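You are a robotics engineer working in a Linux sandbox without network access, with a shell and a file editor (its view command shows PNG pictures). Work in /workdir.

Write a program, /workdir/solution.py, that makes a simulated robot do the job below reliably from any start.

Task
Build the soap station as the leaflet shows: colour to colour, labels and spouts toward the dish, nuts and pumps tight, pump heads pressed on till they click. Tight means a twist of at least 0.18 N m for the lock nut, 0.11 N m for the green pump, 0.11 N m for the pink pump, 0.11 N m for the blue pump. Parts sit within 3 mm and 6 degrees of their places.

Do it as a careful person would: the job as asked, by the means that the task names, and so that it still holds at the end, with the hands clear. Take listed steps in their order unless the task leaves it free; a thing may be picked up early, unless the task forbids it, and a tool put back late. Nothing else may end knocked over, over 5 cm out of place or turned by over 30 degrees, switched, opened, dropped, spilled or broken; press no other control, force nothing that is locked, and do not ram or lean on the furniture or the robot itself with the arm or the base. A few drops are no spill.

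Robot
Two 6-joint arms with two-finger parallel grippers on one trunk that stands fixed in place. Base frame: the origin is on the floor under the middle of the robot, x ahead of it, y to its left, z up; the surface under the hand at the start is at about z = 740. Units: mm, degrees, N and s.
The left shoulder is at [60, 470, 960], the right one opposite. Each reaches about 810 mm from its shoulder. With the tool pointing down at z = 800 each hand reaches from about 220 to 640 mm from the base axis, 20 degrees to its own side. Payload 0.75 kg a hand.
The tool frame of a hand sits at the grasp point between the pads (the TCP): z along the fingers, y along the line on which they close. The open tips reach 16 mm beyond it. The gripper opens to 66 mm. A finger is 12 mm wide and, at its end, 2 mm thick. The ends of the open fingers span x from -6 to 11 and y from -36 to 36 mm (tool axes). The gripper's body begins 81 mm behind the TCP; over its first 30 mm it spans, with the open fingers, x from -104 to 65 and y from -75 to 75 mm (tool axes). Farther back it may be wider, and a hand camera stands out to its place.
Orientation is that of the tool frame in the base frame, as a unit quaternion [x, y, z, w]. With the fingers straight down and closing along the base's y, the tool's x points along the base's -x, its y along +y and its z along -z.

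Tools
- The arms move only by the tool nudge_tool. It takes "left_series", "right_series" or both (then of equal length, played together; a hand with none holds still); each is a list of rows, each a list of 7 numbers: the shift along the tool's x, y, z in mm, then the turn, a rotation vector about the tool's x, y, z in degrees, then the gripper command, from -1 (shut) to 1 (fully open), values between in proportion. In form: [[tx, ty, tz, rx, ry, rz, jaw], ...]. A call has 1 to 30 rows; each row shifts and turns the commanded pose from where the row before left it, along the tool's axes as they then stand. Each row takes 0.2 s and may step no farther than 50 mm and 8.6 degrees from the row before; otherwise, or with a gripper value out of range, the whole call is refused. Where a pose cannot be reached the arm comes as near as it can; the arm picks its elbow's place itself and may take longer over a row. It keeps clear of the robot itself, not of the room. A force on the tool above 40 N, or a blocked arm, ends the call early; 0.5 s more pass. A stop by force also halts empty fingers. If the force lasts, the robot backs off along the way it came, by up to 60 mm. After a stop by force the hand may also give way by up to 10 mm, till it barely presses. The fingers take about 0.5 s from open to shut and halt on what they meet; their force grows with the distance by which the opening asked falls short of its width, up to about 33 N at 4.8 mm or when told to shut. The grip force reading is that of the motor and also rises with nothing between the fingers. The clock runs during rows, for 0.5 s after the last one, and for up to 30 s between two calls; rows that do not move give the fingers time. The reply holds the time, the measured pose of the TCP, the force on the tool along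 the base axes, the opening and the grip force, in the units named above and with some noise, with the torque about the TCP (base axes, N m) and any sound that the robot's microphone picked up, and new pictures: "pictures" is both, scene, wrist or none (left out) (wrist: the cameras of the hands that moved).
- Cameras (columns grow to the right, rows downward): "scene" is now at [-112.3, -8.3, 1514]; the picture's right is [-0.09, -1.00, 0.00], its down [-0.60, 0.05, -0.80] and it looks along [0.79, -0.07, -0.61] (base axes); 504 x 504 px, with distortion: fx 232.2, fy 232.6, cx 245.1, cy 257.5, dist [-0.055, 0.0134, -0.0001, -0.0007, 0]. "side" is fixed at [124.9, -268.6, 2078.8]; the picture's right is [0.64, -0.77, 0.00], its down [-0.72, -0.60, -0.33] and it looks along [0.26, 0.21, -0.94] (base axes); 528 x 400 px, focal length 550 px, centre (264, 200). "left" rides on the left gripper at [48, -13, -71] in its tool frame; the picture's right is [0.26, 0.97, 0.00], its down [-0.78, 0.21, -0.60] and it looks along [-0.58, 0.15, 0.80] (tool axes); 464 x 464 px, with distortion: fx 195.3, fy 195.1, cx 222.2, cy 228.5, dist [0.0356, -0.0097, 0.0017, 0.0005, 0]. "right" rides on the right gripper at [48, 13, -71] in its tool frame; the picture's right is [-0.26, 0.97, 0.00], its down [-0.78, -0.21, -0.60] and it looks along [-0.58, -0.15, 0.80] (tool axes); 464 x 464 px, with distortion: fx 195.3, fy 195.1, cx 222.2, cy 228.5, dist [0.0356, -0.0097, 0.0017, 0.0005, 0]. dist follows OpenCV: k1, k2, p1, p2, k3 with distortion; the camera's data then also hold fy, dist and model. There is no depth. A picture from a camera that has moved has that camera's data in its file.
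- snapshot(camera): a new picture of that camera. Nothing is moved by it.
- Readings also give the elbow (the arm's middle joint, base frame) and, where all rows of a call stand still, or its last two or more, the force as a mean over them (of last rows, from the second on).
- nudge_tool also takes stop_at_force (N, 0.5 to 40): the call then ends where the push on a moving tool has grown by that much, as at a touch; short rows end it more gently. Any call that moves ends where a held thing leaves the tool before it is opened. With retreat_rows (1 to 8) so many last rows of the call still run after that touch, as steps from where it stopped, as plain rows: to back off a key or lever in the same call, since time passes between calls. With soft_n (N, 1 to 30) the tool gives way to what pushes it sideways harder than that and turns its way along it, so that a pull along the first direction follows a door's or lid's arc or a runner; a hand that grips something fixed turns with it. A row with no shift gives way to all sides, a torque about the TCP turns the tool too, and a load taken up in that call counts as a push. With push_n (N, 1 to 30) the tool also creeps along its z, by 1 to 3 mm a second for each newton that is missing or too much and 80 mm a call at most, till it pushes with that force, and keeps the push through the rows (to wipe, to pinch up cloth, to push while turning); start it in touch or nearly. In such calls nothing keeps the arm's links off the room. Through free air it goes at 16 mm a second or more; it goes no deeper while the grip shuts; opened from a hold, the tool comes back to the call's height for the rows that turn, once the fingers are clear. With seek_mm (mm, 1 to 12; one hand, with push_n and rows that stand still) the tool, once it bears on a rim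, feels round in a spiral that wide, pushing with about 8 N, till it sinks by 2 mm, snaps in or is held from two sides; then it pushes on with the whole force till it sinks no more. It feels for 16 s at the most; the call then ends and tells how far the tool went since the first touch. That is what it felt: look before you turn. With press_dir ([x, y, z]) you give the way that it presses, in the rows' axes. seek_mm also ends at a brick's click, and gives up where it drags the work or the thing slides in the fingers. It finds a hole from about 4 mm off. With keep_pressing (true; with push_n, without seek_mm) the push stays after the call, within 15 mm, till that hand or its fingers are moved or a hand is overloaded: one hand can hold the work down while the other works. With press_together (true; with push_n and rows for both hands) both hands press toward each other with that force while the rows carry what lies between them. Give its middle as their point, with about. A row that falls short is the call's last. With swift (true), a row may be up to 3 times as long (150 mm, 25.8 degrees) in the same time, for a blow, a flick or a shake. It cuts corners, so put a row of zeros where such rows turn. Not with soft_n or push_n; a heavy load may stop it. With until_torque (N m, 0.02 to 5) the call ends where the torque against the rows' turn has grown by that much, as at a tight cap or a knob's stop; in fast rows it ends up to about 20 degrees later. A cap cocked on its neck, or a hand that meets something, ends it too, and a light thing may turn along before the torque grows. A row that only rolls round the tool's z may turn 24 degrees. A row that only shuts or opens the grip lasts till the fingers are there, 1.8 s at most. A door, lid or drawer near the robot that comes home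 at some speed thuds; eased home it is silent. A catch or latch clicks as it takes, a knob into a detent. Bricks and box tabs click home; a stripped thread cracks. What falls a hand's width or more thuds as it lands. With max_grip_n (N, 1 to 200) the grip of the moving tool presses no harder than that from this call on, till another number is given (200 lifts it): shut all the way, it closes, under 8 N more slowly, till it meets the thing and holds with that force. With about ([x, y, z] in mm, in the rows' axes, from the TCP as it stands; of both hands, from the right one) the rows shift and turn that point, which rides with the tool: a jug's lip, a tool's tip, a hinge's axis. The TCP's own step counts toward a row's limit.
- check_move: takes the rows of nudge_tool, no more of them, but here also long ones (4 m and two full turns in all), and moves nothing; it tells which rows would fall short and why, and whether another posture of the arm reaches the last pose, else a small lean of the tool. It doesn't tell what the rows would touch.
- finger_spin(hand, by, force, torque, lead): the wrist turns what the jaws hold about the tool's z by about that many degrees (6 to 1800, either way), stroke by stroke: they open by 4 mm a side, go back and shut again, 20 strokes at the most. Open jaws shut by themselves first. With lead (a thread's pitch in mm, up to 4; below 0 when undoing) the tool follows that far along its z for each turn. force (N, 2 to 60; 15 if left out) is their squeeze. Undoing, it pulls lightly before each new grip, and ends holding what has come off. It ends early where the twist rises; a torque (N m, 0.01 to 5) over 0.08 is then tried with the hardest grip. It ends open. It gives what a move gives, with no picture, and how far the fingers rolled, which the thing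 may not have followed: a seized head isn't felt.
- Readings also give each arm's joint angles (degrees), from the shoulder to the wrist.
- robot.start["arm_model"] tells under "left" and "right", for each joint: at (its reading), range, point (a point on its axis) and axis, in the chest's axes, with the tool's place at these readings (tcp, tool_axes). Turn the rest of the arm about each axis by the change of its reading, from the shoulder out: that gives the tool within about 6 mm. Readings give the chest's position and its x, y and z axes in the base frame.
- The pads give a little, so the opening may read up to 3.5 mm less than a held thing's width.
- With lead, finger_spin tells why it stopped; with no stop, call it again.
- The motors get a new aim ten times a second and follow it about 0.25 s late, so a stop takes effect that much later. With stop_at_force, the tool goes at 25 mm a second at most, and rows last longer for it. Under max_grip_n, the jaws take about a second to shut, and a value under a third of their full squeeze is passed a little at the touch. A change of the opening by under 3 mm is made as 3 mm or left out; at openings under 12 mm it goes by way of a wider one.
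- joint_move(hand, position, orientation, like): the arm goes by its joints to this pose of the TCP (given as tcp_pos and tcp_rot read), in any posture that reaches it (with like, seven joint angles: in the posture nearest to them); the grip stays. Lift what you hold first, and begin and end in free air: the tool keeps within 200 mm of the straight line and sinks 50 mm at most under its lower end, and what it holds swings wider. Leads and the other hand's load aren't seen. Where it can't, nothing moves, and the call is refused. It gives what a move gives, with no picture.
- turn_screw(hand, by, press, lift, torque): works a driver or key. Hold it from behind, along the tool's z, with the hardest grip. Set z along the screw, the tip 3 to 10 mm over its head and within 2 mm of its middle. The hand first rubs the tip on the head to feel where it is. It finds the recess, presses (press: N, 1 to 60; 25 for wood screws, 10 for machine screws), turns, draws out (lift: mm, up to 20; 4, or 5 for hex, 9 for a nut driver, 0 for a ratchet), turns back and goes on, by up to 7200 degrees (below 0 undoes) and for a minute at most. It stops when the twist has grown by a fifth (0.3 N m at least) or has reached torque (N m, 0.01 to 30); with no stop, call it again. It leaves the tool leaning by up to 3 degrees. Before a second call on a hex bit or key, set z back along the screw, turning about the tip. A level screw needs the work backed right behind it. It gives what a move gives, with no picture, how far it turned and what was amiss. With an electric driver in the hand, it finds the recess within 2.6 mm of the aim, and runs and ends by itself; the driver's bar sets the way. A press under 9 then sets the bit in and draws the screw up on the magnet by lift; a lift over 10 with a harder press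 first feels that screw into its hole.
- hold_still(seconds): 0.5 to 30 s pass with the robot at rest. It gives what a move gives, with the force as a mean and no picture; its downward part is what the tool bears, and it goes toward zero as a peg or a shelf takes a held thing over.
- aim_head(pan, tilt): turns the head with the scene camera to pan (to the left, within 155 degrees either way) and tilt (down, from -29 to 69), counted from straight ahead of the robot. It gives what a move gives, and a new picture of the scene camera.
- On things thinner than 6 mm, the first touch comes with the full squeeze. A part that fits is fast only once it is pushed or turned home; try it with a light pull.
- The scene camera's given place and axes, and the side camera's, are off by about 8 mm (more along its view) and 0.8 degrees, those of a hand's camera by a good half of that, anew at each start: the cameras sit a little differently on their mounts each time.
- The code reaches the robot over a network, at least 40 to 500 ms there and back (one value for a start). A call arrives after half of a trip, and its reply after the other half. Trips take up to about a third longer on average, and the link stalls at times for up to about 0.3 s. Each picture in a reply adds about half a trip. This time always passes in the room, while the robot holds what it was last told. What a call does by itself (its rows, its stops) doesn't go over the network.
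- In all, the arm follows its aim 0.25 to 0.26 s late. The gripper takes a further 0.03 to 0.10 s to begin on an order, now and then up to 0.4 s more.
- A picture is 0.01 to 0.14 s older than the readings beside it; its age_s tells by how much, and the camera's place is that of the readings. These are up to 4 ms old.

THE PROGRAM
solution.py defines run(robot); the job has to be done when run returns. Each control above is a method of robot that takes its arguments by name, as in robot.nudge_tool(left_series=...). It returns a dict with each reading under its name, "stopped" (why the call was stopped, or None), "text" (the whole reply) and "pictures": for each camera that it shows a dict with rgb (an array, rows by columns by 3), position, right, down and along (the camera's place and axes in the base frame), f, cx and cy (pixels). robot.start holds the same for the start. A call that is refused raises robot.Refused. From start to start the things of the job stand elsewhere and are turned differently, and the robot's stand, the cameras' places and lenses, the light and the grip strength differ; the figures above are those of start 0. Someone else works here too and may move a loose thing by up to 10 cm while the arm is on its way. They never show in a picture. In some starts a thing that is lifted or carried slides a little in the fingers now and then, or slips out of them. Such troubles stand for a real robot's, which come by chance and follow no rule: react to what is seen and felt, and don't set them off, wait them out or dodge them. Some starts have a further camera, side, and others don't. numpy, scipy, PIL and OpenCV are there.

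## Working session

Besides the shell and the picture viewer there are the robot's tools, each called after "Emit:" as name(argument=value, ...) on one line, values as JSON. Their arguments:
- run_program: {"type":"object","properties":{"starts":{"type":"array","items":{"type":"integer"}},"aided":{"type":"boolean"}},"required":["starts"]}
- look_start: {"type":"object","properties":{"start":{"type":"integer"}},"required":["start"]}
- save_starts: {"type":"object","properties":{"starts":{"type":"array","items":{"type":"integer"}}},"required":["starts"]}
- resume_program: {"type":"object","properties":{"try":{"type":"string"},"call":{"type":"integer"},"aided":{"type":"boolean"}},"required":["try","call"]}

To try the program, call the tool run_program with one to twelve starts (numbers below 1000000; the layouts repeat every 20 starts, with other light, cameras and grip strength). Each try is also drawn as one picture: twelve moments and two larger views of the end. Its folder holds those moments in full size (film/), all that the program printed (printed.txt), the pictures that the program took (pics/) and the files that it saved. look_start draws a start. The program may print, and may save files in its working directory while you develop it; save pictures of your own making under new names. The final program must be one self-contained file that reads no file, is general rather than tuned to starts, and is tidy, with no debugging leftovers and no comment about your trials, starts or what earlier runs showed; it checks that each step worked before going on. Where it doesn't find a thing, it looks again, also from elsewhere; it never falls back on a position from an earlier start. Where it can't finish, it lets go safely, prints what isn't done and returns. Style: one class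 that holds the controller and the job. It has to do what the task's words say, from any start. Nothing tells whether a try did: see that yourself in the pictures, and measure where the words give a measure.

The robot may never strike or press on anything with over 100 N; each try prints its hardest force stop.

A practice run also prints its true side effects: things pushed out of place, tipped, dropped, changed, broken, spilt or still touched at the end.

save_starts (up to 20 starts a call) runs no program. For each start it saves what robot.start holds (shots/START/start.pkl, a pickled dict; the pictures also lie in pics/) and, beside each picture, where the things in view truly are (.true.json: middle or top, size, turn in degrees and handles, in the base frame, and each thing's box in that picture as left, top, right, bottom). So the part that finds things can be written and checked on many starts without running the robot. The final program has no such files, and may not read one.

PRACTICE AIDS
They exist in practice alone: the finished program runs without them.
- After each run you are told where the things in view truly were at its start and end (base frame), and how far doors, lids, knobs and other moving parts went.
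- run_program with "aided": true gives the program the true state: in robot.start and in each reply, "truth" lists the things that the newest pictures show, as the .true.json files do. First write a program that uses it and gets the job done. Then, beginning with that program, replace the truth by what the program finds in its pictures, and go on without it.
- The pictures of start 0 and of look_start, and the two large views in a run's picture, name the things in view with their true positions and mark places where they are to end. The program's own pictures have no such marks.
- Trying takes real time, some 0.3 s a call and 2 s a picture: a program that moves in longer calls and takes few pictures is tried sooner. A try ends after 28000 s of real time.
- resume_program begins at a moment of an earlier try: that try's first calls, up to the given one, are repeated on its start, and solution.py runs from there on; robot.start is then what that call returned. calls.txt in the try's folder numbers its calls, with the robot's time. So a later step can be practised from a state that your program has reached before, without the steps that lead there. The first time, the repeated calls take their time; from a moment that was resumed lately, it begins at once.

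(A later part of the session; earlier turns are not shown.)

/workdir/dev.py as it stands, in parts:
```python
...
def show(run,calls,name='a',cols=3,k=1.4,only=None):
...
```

```bash
cd /workdir; cat src/g_stand.py
```

```text
    # ------------------------------------------------------------ bringing the stand within reach

    def on_stand(self):
        return [thing for thing in self.things.values() if thing.parent is self.things['stand']]

    def free_for_stand(self, poses, gap):
        """Which of these poses leave the stand on the table between the trays, and gap mm from everything."""
        stand = self.things['stand']
        points = np.unique((self.obstacles(stand, *self.on_stand())[:, :2] / 4).round(), axis=0) * 4
        free = []
        for pose in poses:
            near = points[(np.abs(points - pose[:2, 3]) < 150).all(1)]
            outside = np.abs((near - pose[:2, 3]) @ pose[:2, :2]) - STAND_HALF
            free.append((outside.max(1) > gap).all() and pose[0, 3] - np.abs(pose[0, :2]) @ STAND_HALF > self.front)
        return np.array(free)

    def stand_places(self):
        low, high = sorted(tray.pose[1, 3] for tray in self.trays)
        poses = np.array([upright(self.front + depth + np.abs(heading(yaw)[:2]) @ STAND_HALF, y, TABLE, yaw)
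                          for yaw in range(0, 360, 15) for depth in (10, 28, 50, 75, 105, 140) for y in np.arange(low + 180, high - 180, 9)])
        return poses[self.free_for_stand(poses, 9)]

    def foresee(self, step):
        """For each grip: how hard it will be for each arm to take a step's thing, and how crowded its seat will be."""
        thing, stand = self.things[step.name], self.things['stand']
        steps = list(itertools.takewhile(lambda other: other is not step, itertools.chain(*self.panels)))
        built = np.vstack([stand.model.skin] + [place(other.seat, model_of(other.name).skin) for other in steps if other.action == 'put'])
        others = self.obstacles(thing, stand, *(self.things[other.name] for other in steps))
        tools = self.pose_of(thing) @ np.array([grip.pose for grip in thing.kind.grips])
        taking = np.array([[grip.cost for grip in thing.kind.grips] + self.awkwardness(arm, tools, thing.kind.lift) for arm in self.arms])
        others = others[norm(others - self.pose_of(thing)[:3, 3], axis=1) < 250]
        for g in np.flatnonzero(taking.min(0) < 7):
            taking[:, g] += crowding(tools[g], thing.kind.grips[g].width, others)
        seats = [step.seat @ turn(Z, yaw) for yaw in ((0, 180) if thing.model.period == 180 else (0,))]
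        putting = [(g, seat @ grip.pose, crowding(seat @ grip.pose, grip.width, built))
                   for g, grip in enumerate(thing.kind.grips) for seat in seats if abs(grip.tilt) <= 50]
        return Record(tools=tools, taking=taking, putting=[way for way in putting if way[2] < np.inf])

    def reach_costs(self, step, poses):
        """How hard a step is with the stand at each of these poses, its posts and bottles in the way of the hand."""
        if step.action != 'put':
            return np.min([way.cost for way in self.accesses((poses @ step.seat)[:, :3, 3], step.action)], 0)
        thing, step.outlook = self.things[step.name], step.outlook or self.foresee(step)
        tilts = np.array([grip.tilt for grip in thing.kind.grips])
        row = np.array([(x, ROW, z, 1) for x in np.linspace(*POSTS, 5) for z in (60, 90, 119)])
        row, costs = (poses @ row.T)[:, :3].transpose(0, 2, 1).reshape(-1, 3), np.full(len(poses), np.inf)
        for arm, reach in zip(self.arms, step.outlook.taking):
            taking = np.tile(reach[:, None], len(poses))
            for g in np.flatnonzero(reach < 7):
                gap = distances(PALM.planes, place(inv(step.outlook.tools[g]), row)).reshape(len(poses), -1).min(1)
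                taking[g] += np.where(gap < 8, np.inf, 2 * (gap < 14))
            if thing.model.period == 0:
                taking = np.array([taking[tilts == tilt].min(0) for tilt in tilts])
            if thing.model.size < 70:
                taking = np.minimum(taking, DETOUR)
            for g, tool, crowded in step.outlook.putting:
                if taking[g].min() <= DETOUR:
                    costs = np.minimum(costs, taking[g] + crowded + self.awkwardness(arm, poses @ tool, self.headroom(thing)))
        return costs

    def best_place(self, steps):
        """Where the stand should be for the first of these steps; None: here.

        It is to be moved seldom and early, and to be turned little once the bottles are in.
        """
        poses = np.array([self.pose_of(self.things['stand']), *self.places])
        extra = 0.3 * (poses[:, 0, 3] - np.abs(poses[:, 0, :2]) @ STAND_HALF < self.front + 20)
        extra[1:] += np.where(self.free_for_stand(self.places, 6), 0.05, np.inf)
        yaws = bearing(poses[:, :2, 0].T)
        turns, total, moves = np.abs(wrap(yaws[:, None] - yaws)), np.zeros(len(poses)), np.zeros((len(poses), 1))
        light = [step for panel in self.panels[:2] for step in panel] + self.panels[2][:1]
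        for later, step in enumerate(reversed(steps)):
            if step.costs is None:
                step.outlook = None
                step.costs = self.reach_costs(step, self.places)
            costs = np.r_[self.reach_costs(step, poses[:1]), step.costs]
            for pose in step.stuck:
                costs[norm((poses - pose)[:, :2] @ (120, 0, 0, 1), axis=1) < 35] = np.inf
            total = np.minimum(costs, 1000) + extra + (moves + total).min(1)
            moves = (6 + turns / 100 if any(step is other for other in light) else 10 + turns / 8) - 0.05 * later
            np.fill_diagonal(moves, 0)
        best = (moves[0] + total).argmin()
        return poses[best] if best else None

    def stand_routes(self, start, goal):
        """The clearest ways for the stand, each as an array of poses, that turn it where there is room for it."""
        middle, turning = np.mean([tray.pose[1, 3] for tray in self.trays]), wrap(yaw_of(goal) - yaw_of(start))
        bends = [[(self.front + depth, middle + aside, share) for share in (0, 1)] for depth in (110, 138, 165) for aside in (0, -15, 15)]
        routes = []
        for bend, angle in itertools.product([[], *bends], [turning, turning - 360 * np.sign(turning)][:1 + (abs(turning) > 140)]):
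            stops = np.array([(*start[:2, 3], 0), *bend, (*goal[:2, 3], 1)]) * (1, 1, angle) + (0, 0, yaw_of(start))
            ways = [np.linspace(a, b, int(norm((b - a) / (6, 6, 3))) + 2)[1:] for a, b in zip(stops, stops[1:])]
            routes.append(np.array([upright(x, y, TABLE, yaw) for x, y, yaw in np.vstack(ways)]))
        blocked = [np.sum(~self.free_for_stand(route, 4)) for route in routes]
        return [route for route, count in zip(routes, blocked) if count == min(blocked)]

    def plan_shift(self, goal):
        """The best arm, grip and way for dragging the stand toward a pose, as far as the arm can follow well bent."""
        stand, options = self.things['stand'], []
        start, points, others = self.pose_of(stand), self.obstacles(), self.obstacles(stand, *self.on_stand())
        bottles = [thing for thing in self.on_stand() if thing.kind is KINDS['bottle']]
        choice = STAND_GRIPS + [grip for bottle in bottles for grip in grips(43.7, 74, LENGTHWISE, bottle.pose[:2, 3], cost=1.5)]
        routes = self.stand_routes(start, goal)

        def strains(arm, tools):
            return self.awkwardness(arm, tools, 10) + (np.maximum(66 - self.joints_for(arm, tools)[:, 2], 0) / 7) ** 2

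        for arm, grip in itertools.product(self.arms, choice):
            first = strains(arm, np.array([start @ grip.pose]))[0]
            if first < 9:
                first += self.hindrance(arm, start @ grip.pose, grip.width, points)
            for route in routes if first < 10 else ():
                costs = np.maximum.accumulate(strains(arm, route @ grip.pose))
                count = np.sum(costs < max(6, first + 0.5))
                if count:
                    cost = grip.cost + max(first, costs[count - 1]) + 0.03 * count + 0.3 * (len(route) - count) + 4 * (count < len(route))
                    cost += 2 * sum(norm(grip.pose[:3, 3] - slip) < 15 for slip in self.slips)
                    options.append(Record(cost=cost, arm=arm, grip=grip, route=route[:count]))
        for way in sorted(options, key=lambda way: way.cost):
            postures = self.joints_for(way.arm, way.route[::-5] @ way.grip.pose)
            if all(self.clearance(way.arm, q, others, way.grip.width + 8, limit=4) >= 4 for q in postures):
                return way
        raise Trouble('the stand cannot be moved')

    def haul(self, arm, hold, poses, friction):
        """Slides the gripped stand through these poses, pulling against its friction (N); tells how far it then lags."""
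        def feet():
            return place(self.pose_of(arm) @ inv(hold), STAND_FEET)

        loads, track = [], [feet(), *(place(pose, STAND_FEET) for pose in poses)]
        for pose, before, after in zip(poses, track, track[1:]):
            ways = unit((after - before) * (1, 1, 0))
            forces = (friction * ways - 1.5 * Z) / 4
            loads.append((forces.sum(0), np.cross(after - (pose @ hold)[:3, 3], friction / 4 * ways).sum(0)))
        self.follow(arm, self.joints_for(arm, poses @ hold), loads=loads, may_stop=True)
        note('hauled', round(friction, 1), untwist(inv(poses[-1]) @ self.pose_of(arm) @ inv(hold)), arm.q[2].round(), arm.width, self.reply[arm.name + '_force'])
        return ((track[-1] - feet()) * ways).sum(1).mean()

    def shift_stand(self, goal):
        """Drags the stand toward a pose, as far as one grip allows."""
        stand, way = self.things['stand'], self.plan_shift(goal)
        arm, friction = way.arm, 3.5
        note('drag', arm.name, way.grip.tilt, way.grip.width, way.grip.pose[:2, 3], len(way.route), untwist(self.pose_of(stand)), untwist(way.route[-1]), untwist(goal))
        self.make_room(arm)
        hold, span = inv(self.grasp(arm, stand, way.grip)), arm.width
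        for poses in np.array_split(way.route, len(way.route) // 8 + 1) + [way.route[-1:]] * 3:
            if apart(self.pose_of(arm) @ inv(hold), way.route[-1]) < 5:
                break
            friction = np.clip(friction + 0.1 * self.haul(arm, hold, poses, friction), 1, 8)
            if self.reply['stopped'] or abs(arm.width - span) > 4:
                self.slips.append(way.grip.pose[:3, 3])
                break
        end = self.pose_of(arm) @ inv(hold)
        self.assume(stand, None, upright(*end[:2, 3], TABLE, yaw_of(end)), (4, 4, 0.3, 0.1, 0.1, 3))
        self.relax(arm)
        self.set_jaws(arm, arm.width + 12 * (arm.width > 5))
        self.see(self.rise(arm, 70, look=True), stand)
        self.inspect(stand)
        note('dragged', untwist(self.pose_of(stand)))
```

```bash
cd /workdir; python tr.py 033_start219 630 760 | grep -v "fit " | grep -v "locate .* tray" | cut -c1-120; cat t34.py t37.py; sed -n 86,133p src/c_things.py; python -c "
from dev import *
show('033_start219',[646,648,650,652,664,666],k=1.1)
"
```

```text
630 roll 141.70 torque 0.11 28.60 -144:-0.1
636 stroke 2 left left [-0.6 0.6 1] [-0.5 -0.2 0.3 -0.1 0.1 0.1] 28.4 -70:0.15
638 STOPPED nudge_tool stopped in row 8 (left hand): the torque grew by the amount asked; the commanded pose is now the 
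640 twist blue pump 0.33
642 ===== screw blue pump
642 truth blue pump [56.6 35.2 109 149]
642 relay green pump 5.4 left 70 [502.6 310.1 759 -38.2 84 38.2]
643 TROUBLE the green pump is not where it was
653 locate green pump share 0.66 n 148 [389.2 297.5 759.4 55 77.4 -54.9] 0
653 ===== put green pump
653 truth green pump [242.5 -15.4 70 118]
653 shove? 140 21 12.6 [-0.7 0.2 -0.7]
653 shove? 160 24 7.4 [-0.8 -0.1 -0.7]
653 shove? 180 27 8.7 [-0.8 0 -0.7]
653 shove? 200 15 13.8 [-0.7 -0.3 -0.7]
653 shove? 220 21 12.2 [-0.7 -0.2 -0.7]
667 locate green pump share 0.72 n 186 [376.2 308.8 759.6 59.5 74.8 -59.7] 0
667 ===== put green pump
667 truth green pump [251.9 -3 68 110]
667 TROUBLE the green pump cannot be got at
677 locate green pump share 0.77 n 159 [376.3 308.1 759.1 59.7 74.9 -59.7] 0
677 ===== put green pump
677 truth green pump [251.9 -3 68 110]
677 TROUBLE the green pump cannot be got at
687 locate green pump share 0.72 n 176 [376.8 307.8 759.4 59.6 74.8 -59.8] 0
687 ===== put green pump
687 truth green pump [251.9 -3 68 110]
687 shove? 160 12 17.9 [-0.8 -0.1 -0.7]
704 locate green pump share 0.76 n 181 [361.4 309.9 759.3 58.5 75.5 -58.6] 0
704 ===== put green pump
704 truth green pump [251.6 13.1 70 112]
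704 TROUBLE the green pump cannot be got at
714 locate green pump share 0.74 n 160 [361.2 310.6 759.8 58.3 75.7 -58.2] 0
714 ===== put green pump
714 truth green pump [251.6 13.1 70 112]
719 cpu 223
from dev import *
import sys
def state(run,call,cls=Dev):
    L=getlog(run); job=cls.__new__(cls); job.robot=None; job.restore(L.states[call]); job.slips=[]; return job
def culprit(job,arm,tool,width,thing):
    out=[]
    for n,t in job.things.items():
        if t is thing: continue
        P=place(job.pose_of(t),t.model.skin); fr=[arm.base@l for l in links(ORIGIN,job.joints_for(arm,tool)+arm.offset)]
        for part,B in (('fingers',hand_at(tool,width+8)[:2]),('palm',hand_at(tool,width+8)[2:]),('forearm',[(FOREARM_BODY,fr[3])]),('way',[b for z in (15,40,70) for b in hand_at(withdrawn(tool,z),width+8)])):
            g=gap_to(P,B,6)
            if g<5: out.append('%s-%s %.1f'%(part,n,g))
    return out
def explain(job,step,top=8):
    T=job.things; d=T[step.name]; out=[]
    for arm in job.arms:
        for g in d.kind.grips:
            for yaw in range(0,360,d.model.period or 45):
                goal=T['stand'].pose@step.seat@turn(Z,yaw)
                c=job.awkwardness(arm,(d.pose@g.pose)[None],d.kind.lift)[0],job.awkwardness(arm,(goal@g.pose)[None],job.headroom(d))[0]
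                if sum(c)<12: out.append((sum(c)+g.cost,arm,g,goal,c))
    for c,arm,g,goal,cs in sorted(out,key=lambda o:o[0])[:top]: print(arm.name,g.tilt,g.pose[:2,3].round(),np.round(cs,1),culprit(job,arm,d.pose@g.pose,g.width,d),culprit(job,arm,goal@g.pose,g.width,d))
if __name__=='__main__':
    job=state('025_start122',60); job.things['stand'].pose=upright(407.1,80.6,740,88.1); explain(job,job.pending()[0])
    job=state('025_start128',56); job.things['stand'].pose=upright(488.4,78.9,740,-90.5); explain(job,job.pending()[0])
    job=state('025_start128',434); job.things['stand'].pose=upright(506,77.5,740,90); explain(job,job.pending()[0])
from t34 import *
job=state('028_start199',613); T=job.things; pump=T['green pump']; LOG.quiet=False
job.make_room=lambda arm:None
def stop(*a,**k): raise SystemExit
job.travel=stop
job.shove(pump)
def pump_model(colour):
    hue = HUE[colour]
    return shape([ring(Z * 18.4, 15.05, 1, hue, rounding=1.5, step=1.5), ring(ORIGIN, 15.05, -1, hue, step=1.5),
                  barrel(0, 0, (1, 16), 15.05, hue, 1.5), barrel(0, 0, (20, 27), 7.5, EITHER, 1.5),
                  ring(Z * 27.15, 7.5, 1, EITHER), barrel(0, 0, (29, 36), 3.75, EITHER, 1.5),
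                  ring(Z * 38.2, 3.75, 1, EITHER, rounding=1),
                  barrel(0, 0, (-16, -2), 5.5, EITHER, 3), barrel(0, 0, (-68, -21), 2.5, EITHER, 4)],
                 [cylinder(0, 0, (0, 18.4), 15), cylinder(0, 0, (18, 27), 7.5), cylinder(0, 0, (27, 38), 3.75),
                  cylinder(0, 0, (-17, 0), 5.5), cylinder(0, 0, (-70, -17), 2.5)], period=0)


def head_model(colour):
    hue, levels = HUE[colour], ((1, 15.6), (-1, 14))
    spout = [edge((s, -52, z), (s, -13, z), face * Z, s * X, hue, radius=2, step=1.5) for s in (-1, 1) for face, z in levels]
    spout += [edge((-2, -52, z), (2, -52, z), face * Z, -Y, hue, radius=2, step=1.5) for face, z in levels]
    return shape([ring(Z * 17.5, 11.4, 1, hue, rounding=1.5, step=1.5), ring(ORIGIN, 11.4, -1, hue, step=1.5),
                  barrel(0, 0, (1, 15), 11.4, hue, 1.5), *spout],
                 [cylinder(0, 0, (0, 17.5), 11.4), box((-3, 3), (-54, -10), (12, 17.5))], period=360)


def tray_model(rack):
    edges = [rectangle((-134.2, 134.2), (-114, 114), 14.3, 1, EITHER, radius=2, corner=12, step=5)]
    solids = [box((s * 129, s * 134), (-114, 114), (0, 14.5)) for s in (-1, 1)]
    solids += [box((-134, 134), (s * 109, s * 114), (0, 14.5)) for s in (-1, 1)]
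    if rack:
        across, along = (-54.4, -18.4), (-97, 97)
        edges += [rectangle(across, along, 78, 1, EITHER, EITHER), rectangle(across, along, 64, -1, EITHER, corner=10)]
        solids += [box(across, along, (64, 78))] + [box(across, (s * 89, s * 97), (4, 64)) for s in (-1, 1)]
    return shape(edges, solids, period=360 if rack else 180)


def leaflet_model():
    up, face = np.array([(0.445, 0, 0.896), (-0.896, 0, 0.445)])
    a, b, c, d = outline = np.array([-210 * Y, 210 * Y, 210 * Y + 297 * up, -210 * Y + 297 * up])
    sides = ((a, b, -up), (b, (b + c) / 2, Y), (a, (a + d) / 2, -Y))
    return shape([edge(start, end, face, 0.1 * out - face, BRIGHT, step=8) for start, end, out in sides],
                 [solid([*outline, *outline + X])], period=360)


@functools.cache
def model_of(name):
    first, *rest = name.split()
    if first in COLOURS:
        return {'bottle': bottle_model, 'pump': pump_model, 'head': head_model}[rest[0]](first)
    if rest == ['tray']:
        return tray_model(first == 'bottle')
    return {'stand': stand_model, 'dish': dish_model, 'grid': grid_model, 'bar': bar_model, 'nut': nut_model,
            'leaflet': leaflet_model, 'supports': supports_model}[first]()
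```

View /workdir/v/a.png

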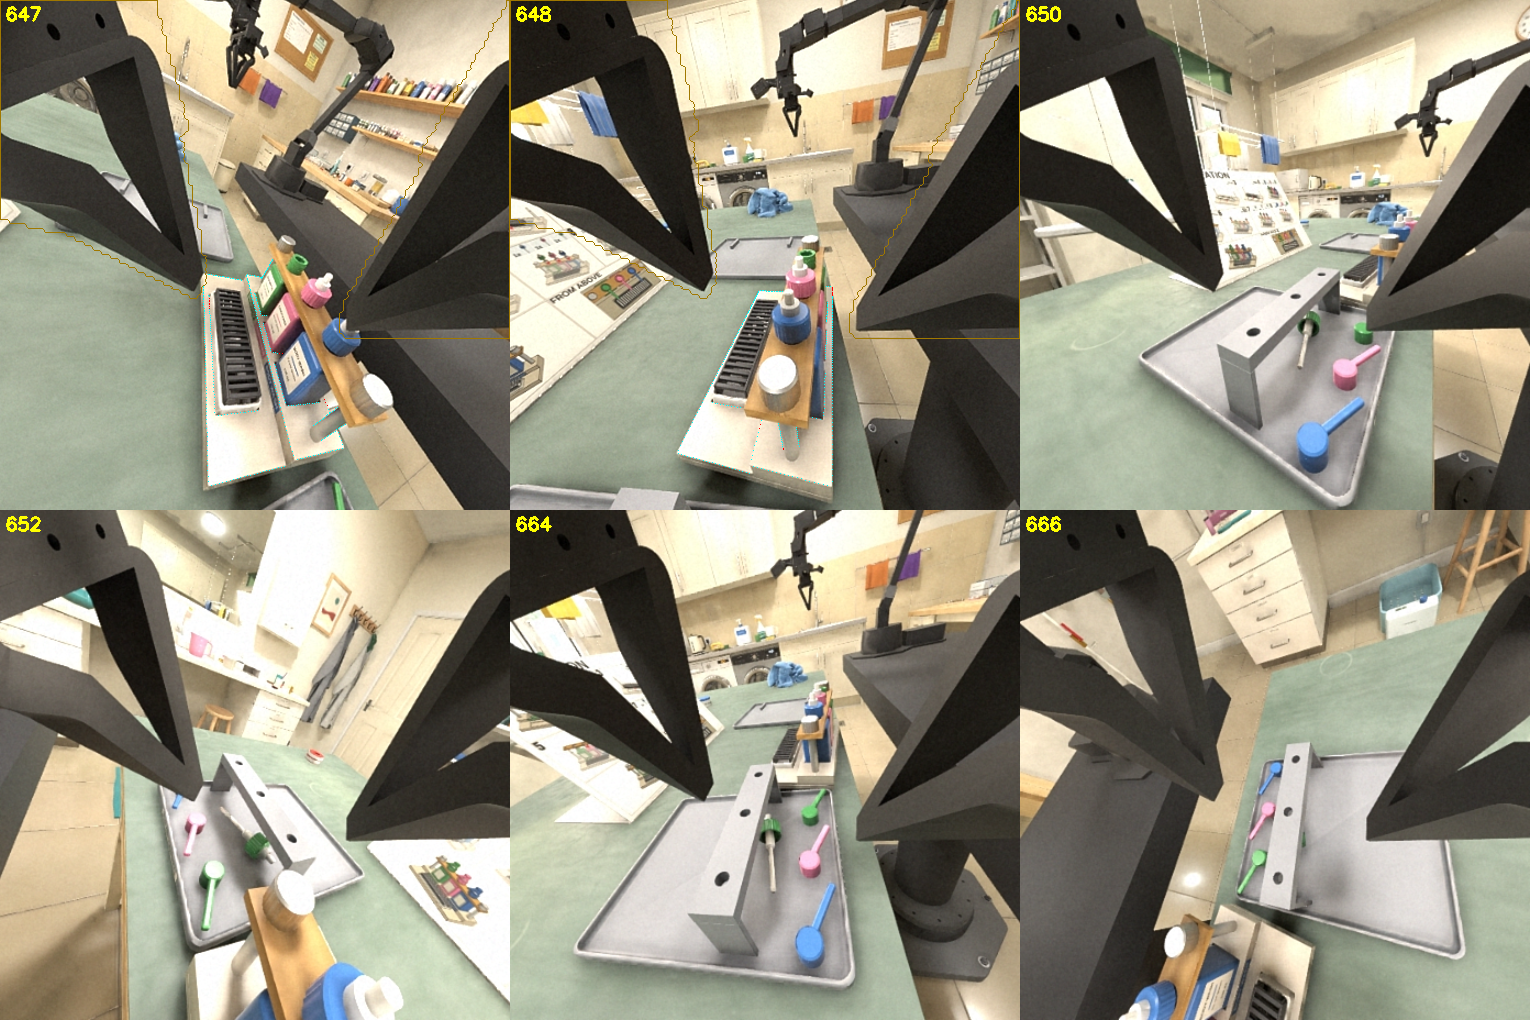

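```bash
cd /workdir; cp -r src src_033; cat ed.py; grep -n "crowding(\|hindrance(\|withdrawn(\|slips\|\.tries\|fit_pose(\|self.see(.*())" src/*.py | cut -c1-170; cat src/g_fasten.py
```

```text
def sub(f,a,b,n=1):
    s=open('/workdir/src/'+f).read(); assert s.count(a)>=1,(f,a); open('/workdir/src/'+f,'w').write(s.replace(a,b) if n==0 else s.replace(a,b,n))
def between(f,a,b,new):
    s=open('/workdir/src/'+f).read(); i=s.index(a); j=s.index(b,i+1) if b else len(s); open('/workdir/src/'+f,'w').write(s[:i]+new+s[j:])
src/b_vision.py:255:def fit_pose(view, model, pose, cov, behind=(), search=True):
src/b_xsearch.py:53:            fit = fit_pose(view, model, camera @ pose, doubt + jitter, [(other, camera @ at) for other, at in others], False)
src/d_arm.py:42:def withdrawn(tool, height):
src/d_arm.py:74:def crowding(tool, width, points, least=0.0):
src/d_arm.py:76:    gap = gap_to(points, [body for z in (0, 15, 40, 70) for body in hand_at(withdrawn(tool, z), width + 8)], 6)
src/e_core.py:12:        self.panels, self.slips, self.unexplored, self.clicks, self.misses = [], [], TALLEST, 0, 0
src/e_core.py:96:        fit = fit_pose(view, model, expected, cov, [(other, inv(camera) @ at) for other, at in behind])
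src/e_core.py:301:        goal = withdrawn(self.pose_of(arm), height)
src/f_handle.py:11:    def hindrance(self, arm, tool, width, firm, loose=np.zeros((0, 3))):
src/f_handle.py:16:        return max(crowding(tool, width, firm, -1), crowding(tool, width, loose, -6))
src/f_handle.py:42:                    known[key] = self.hindrance(arms[a], tool, choice[g].width, firm, loose)
src/f_handle.py:93:            return withdrawn(self.pose_of(thing) @ grip.pose, height)
src/g_stand.py:33:            taking[:, g] += crowding(tools[g], thing.kind.grips[g].width, others)
src/g_stand.py:35:        putting = [(g, seat @ grip.pose, crowding(seat @ grip.pose, grip.width, built))
src/g_stand.py:111:                first += self.hindrance(arm, start @ grip.pose, grip.width, points)
src/g_stand.py:117:                    cost += 2 * sum(norm(grip.pose[:3, 3] - slip) < 15 for slip in self.slips)
src/g_stand.py:151:                self.slips.append(way.grip.pose[:3, 3])
src/g_survey.py:145:                seen += self.see(view, stand, 0.65, ()).good
src/g_survey.py:167:                self.see(view, stand, 0.65, ())
src/h_job.py:71:            cost = self.awkwardness(arm, tool[None], 30)[0] + self.hindrance(arm, tool, 0, points)
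src/h_job.py:90:        self.see(self.travel(arm, withdrawn(best.tool, 70), look=True), thing)
src/h_job.py:91:        self.steer(arm, lambda: withdrawn(thing.pose @ hold, 25), [thing], tolerance=1.5)
src/h_job.py:119:            way = self.plan(thing, None, goals, arms, choice) if step.tries % 3 else Record(cost=np.inf)
src/h_job.py:121:        if way.cost < min(detour.cost + (-3 if lying and step.tries < 4 else step.tries), 2 * DETOUR):
src/h_job.py:211:            self.press(thing, step.tries > 2)
src/h_job.py:261:                step.tries += 1
src/h_job.py:262:                if step.tries > 10:
    # ------------------------------------------------------------ screwing and pressing

    def accesses(self, points, action):
        """The ways in which the fingertips may come down on each of these points, tilted away from a shoulder."""
        most, usual = (6, 3) if action == 'screw' else (30, 15)
        for arm, tilt in itertools.product(self.arms, np.linspace(0, most, 5)):
            outward = np.tile(np.eye(4), (len(points), 1, 1))
            outward[:, :3, :3] = Rotation.from_rotvec(np.outer(bearing((points - arm.shoulder).T) * RAD, Z)).as_matrix()
            outward[:, :3, 3] = points
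            tools = outward @ pointing(ORIGIN, 0, tilt) @ shift(z=-TIP)
            yield Record(arm=arm, tilt=tilt, tools=tools, cost=self.awkwardness(arm, tools, 10) + (tilt / usual) ** 2)

    def access(self, point, action):
        """The best arm for working down on a point, and its tool's pose, told from that point."""
        way = min(self.accesses(point[None], action), key=lambda way: way.cost[0])
        if way.cost[0] == np.inf:
            raise Trouble('no arm reaches that far')
        self.make_room(way.arm)
        return way.arm, shift(*-point) @ way.tools[0]

    def roll(self, arm, angle, step=24.0, look=False, **options):
        """Turns the last joint alone; tells the torque that it then bears, and whether it was stopped."""
        count, aim = int(abs(angle) / step) + 1, arm.aim + angle * np.eye(6)[5]
        view = self.nudge(arm, [[0, 0, 0, 0, 0, float(angle / count), arm.jaw]] * count, look, **options)
        torque = -np.dot(self.reply[arm.name + '_ft_torque'], self.tcp(self.reply, arm.name)[:3, 2])
        stopped, arm.aim = self.reply['stopped'], arm.q if self.reply['stopped'] else aim
        if stopped:
            view = self.play(arm, [np.r_[aim[:5], arm.q[5]]], look)
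        note('roll', arm.q[5].round(1), 'torque %.3f' % torque, arm.width)
        return Record(torque=torque * np.sign(angle), stopped=stopped, view=view)

    def screw(self, thing):
        """Runs a nut or pump down its thread by strokes of the wrist, and tightens it."""
        stand, kind = self.things['stand'], thing.kind
        arm, tool = self.access(place(self.pose_of(stand), (*thing.seat[:2, 3], BAR_TOP)), 'screw')
        width, watch, frictions = kind.grips[0].width, [stand, self.things['bar'], thing], [0.11]
        push, met = 0, thing.turned > 0.8 * kind.travel

        def goal(height=0.0):
            axis = place(self.pose_of(stand), (*thing.pose[:2, 3], BAR_TOP + 13))
            pose = shift(*axis + height * Z) @ tool @ shift(z=8.5 - 0.25 * angle_between(tool[:3, 2], -Z))
            return pose @ turn(Z, -STROKE / 2 - self.joints_for(arm, pose)[5]) @ shift(x=-1)

        arm.jaw = (width + 13) / 33 - 1
        self.watch(self.travel(arm, goal(55), look=True), *watch)
        self.steer(arm, lambda: goal(32), watch, tolerance=1.5)
        for stroke in range(14):
            self.steer(arm, goal, watch, 8 * Z, tolerance=1.0, tries=3, leeway=9)
            self.level(arm, goal()[2, 3])
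            self.set_jaws(arm, 0)
            note('stroke', stroke, arm.name, 'left', self.off_seat(thing)[:3], untwist(inv(goal()) @ self.pose_of(arm)), arm.width)
            if abs(arm.width - width + 1) > 3:
                raise Trouble(f'the {thing.name} is not in the fingers')
            load = max(push, 2 * (thing.turned < 200))
            if load:
                self.lower(arm, 1, 3, load)
            yaw = yaw_of(self.pose_of(stand))
            if met:
                self.tighten(arm, thing, np.mean(frictions))
            if thing.twist < 0.5 * kind.twist and arm.width > 15:
                met = self.run_down(arm, thing, np.mean(frictions))
                if met:
                    self.tighten(arm, thing, np.mean(frictions))
            if load:
                self.relax(arm)
            self.set_jaws(arm, width + 13)
            self.loosen(thing.slot, (0, 0, 1.5, 0, 0, 0))
            thing.pose[2, 3] = thing.seat[2, 3] + kind.rest * max(1 - thing.turned / kind.travel, 0) * (thing.twist < 0.5 * kind.twist)
            if self.tight(thing):
                self.watch(self.slide(arm, shift(z=40) @ self.pose_of(arm), 12, look=True), *watch)
                return
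            if self.pose_of(arm)[2, 3] < goal(1)[2, 3]:
                self.slide(arm, shift(z=goal(3)[2, 3] - self.pose_of(arm)[2, 3]) @ self.pose_of(arm), 6)
            back = self.roll(arm, -STROKE / 2 - arm.q[5], look=True)
            frictions.append(back.torque)
            self.watch(back.view, stand)
            if abs(wrap(yaw_of(self.pose_of(stand)) - yaw)) > 4:
                push = min(push + 5, 10)
        raise Trouble(f'the {thing.name} does not get tight')

    def run_down(self, arm, thing, friction):
        """One stroke, slow and watched where the thread may end; tells whether it met resistance."""
        stand = self.things['stand']
        yaw = yaw_of(self.pose_of(stand))
        while arm.q[5] < STROKE / 2 - 30:
            free, left, before = 0.8 * thing.kind.travel - thing.turned, STROKE / 2 - arm.q[5], arm.q[5]
            if free > 60:
                turned = self.roll(arm, min(free, left), 24, until_torque=0.07)
            else:
                turned = self.roll(arm, min(75, left), 10, look=True, until_torque=0.07)
                if not self.see(turned.view, stand).good or abs(wrap(yaw_of(self.pose_of(stand)) - yaw)) > 4:
                    turned.stopped = True
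            thing.turned += arm.q[5] - before
            if turned.stopped or turned.torque > friction + 0.12:
                return True
        return False

    def tighten(self, arm, thing, friction):
        """Turns on by small steps while the twist rises, until it has clearly passed the one asked for."""
        twists = []
        while len(twists) < 12 and thing.twist <= thing.kind.twist + 0.04 and arm.q[5] < JOINT_HIGH[5] and arm.width > 15:
            twists.append(self.roll(arm, 2.5).torque - friction)
            surely = max(sum(twists[-count:]) / count - 2 * TORQUE_NOISE / np.sqrt(count) for count in (1, 2, 3))
            thing.twist = max(thing.twist, surely if surely > 0.06 else 0)
            if len(twists) >= 5 and surely < 0.02:
                break
        note('twist', thing.name, thing.twist)

    @staticmethod
    def tight(thing):
        return thing.twist > thing.kind.twist + 0.02

    def level(self, arm, height):
        """Brings the tool to within a little of a height."""
        for _ in range(3):
            excess = self.pose_of(arm)[2, 3] - height
            if -1.5 < excess < 2.5:
                break
            self.lower(arm, excess - 0.5)

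    def bear_down(self, arm, thing, clicks):
        """Pushes down ever harder until more than so many clicks have been heard."""
        aim = arm.aim
        for force in range(4, 33, 4):
            if self.clicks > clicks or self.reply['stopped']:
                break
            self.play(arm, [aim + self.strain(arm, arm.q, -share * Z) for share in (force - 2, force)], may_stop=True)
            note('press', force, place(inv(self.pose_of(self.things['stand'])), place(self.pose_of(arm), TIP * Z)), self.reply[arm.name + '_force'])
        self.relax(arm)
        thing.clicked = self.clicks > clicks

    def press(self, thing, again):
        """Presses a head onto its pump with the shut fingers, until it clicks or, if pressed again, is found to be home."""
        stand = self.things['stand']
        watch = stand, self.things['bar'], thing

        def top():
            return place(self.pose_of(thing), thing.model.corners[:, 2].max() * Z)

        arm, tool = self.access(top(), 'press')
        arm.jaw = -1.0
        self.watch(self.travel(arm, shift(*top() + 30 * Z) @ tool, look=True), *watch)
        self.steer(arm, lambda: shift(*top() + 5 * Z) @ tool, watch, tolerance=1.0)
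        clicks = self.clicks
        self.lower(arm, place(self.pose_of(arm), TIP * Z)[2] - top()[2], 3, 2)
        self.bear_down(arm, thing, clicks)
        rise = place(self.pose_of(arm), TIP * Z)[2] - place(self.pose_of(stand) @ thing.seat, thing.model.corners)[:, 2].max()
        thing.clicked |= again and rise < 0.5 * thing.kind.rest
        if thing.clicked:
            thing.pose[2, 3] = thing.seat[2, 3]
        self.watch(self.slide(arm, shift(z=30) @ self.pose_of(arm), 8, look=True), *watch)
        if not thing.clicked:
            raise Trouble(f'the {thing.name} does not click')

    def align(self, thing):
        """Turns a head on its pump so that its spout points to the dish."""
        stand = self.things['stand']
        way = self.plan(thing, self.pose_of(thing), [self.pose_of(stand) @ thing.seat], self.arms)
        if way.cost == np.inf:
            raise Trouble(f'the {thing.name} cannot be gripped')
        self.make_room(way.arm)
        self.grasp(way.arm, thing, way.grip)
        axis, back = shift(*self.pose_of(thing)[:3, 3]), turn(Z, -yaw_of(thing.pose))
        self.slide(way.arm, axis @ back @ inv(axis) @ self.pose_of(way.arm), 4)
        self.watch(self.release(way.arm, thing, stand, thing.pose @ back, thing.kind.play), stand, thing)
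        note('aligned', self.off_seat(thing))
```

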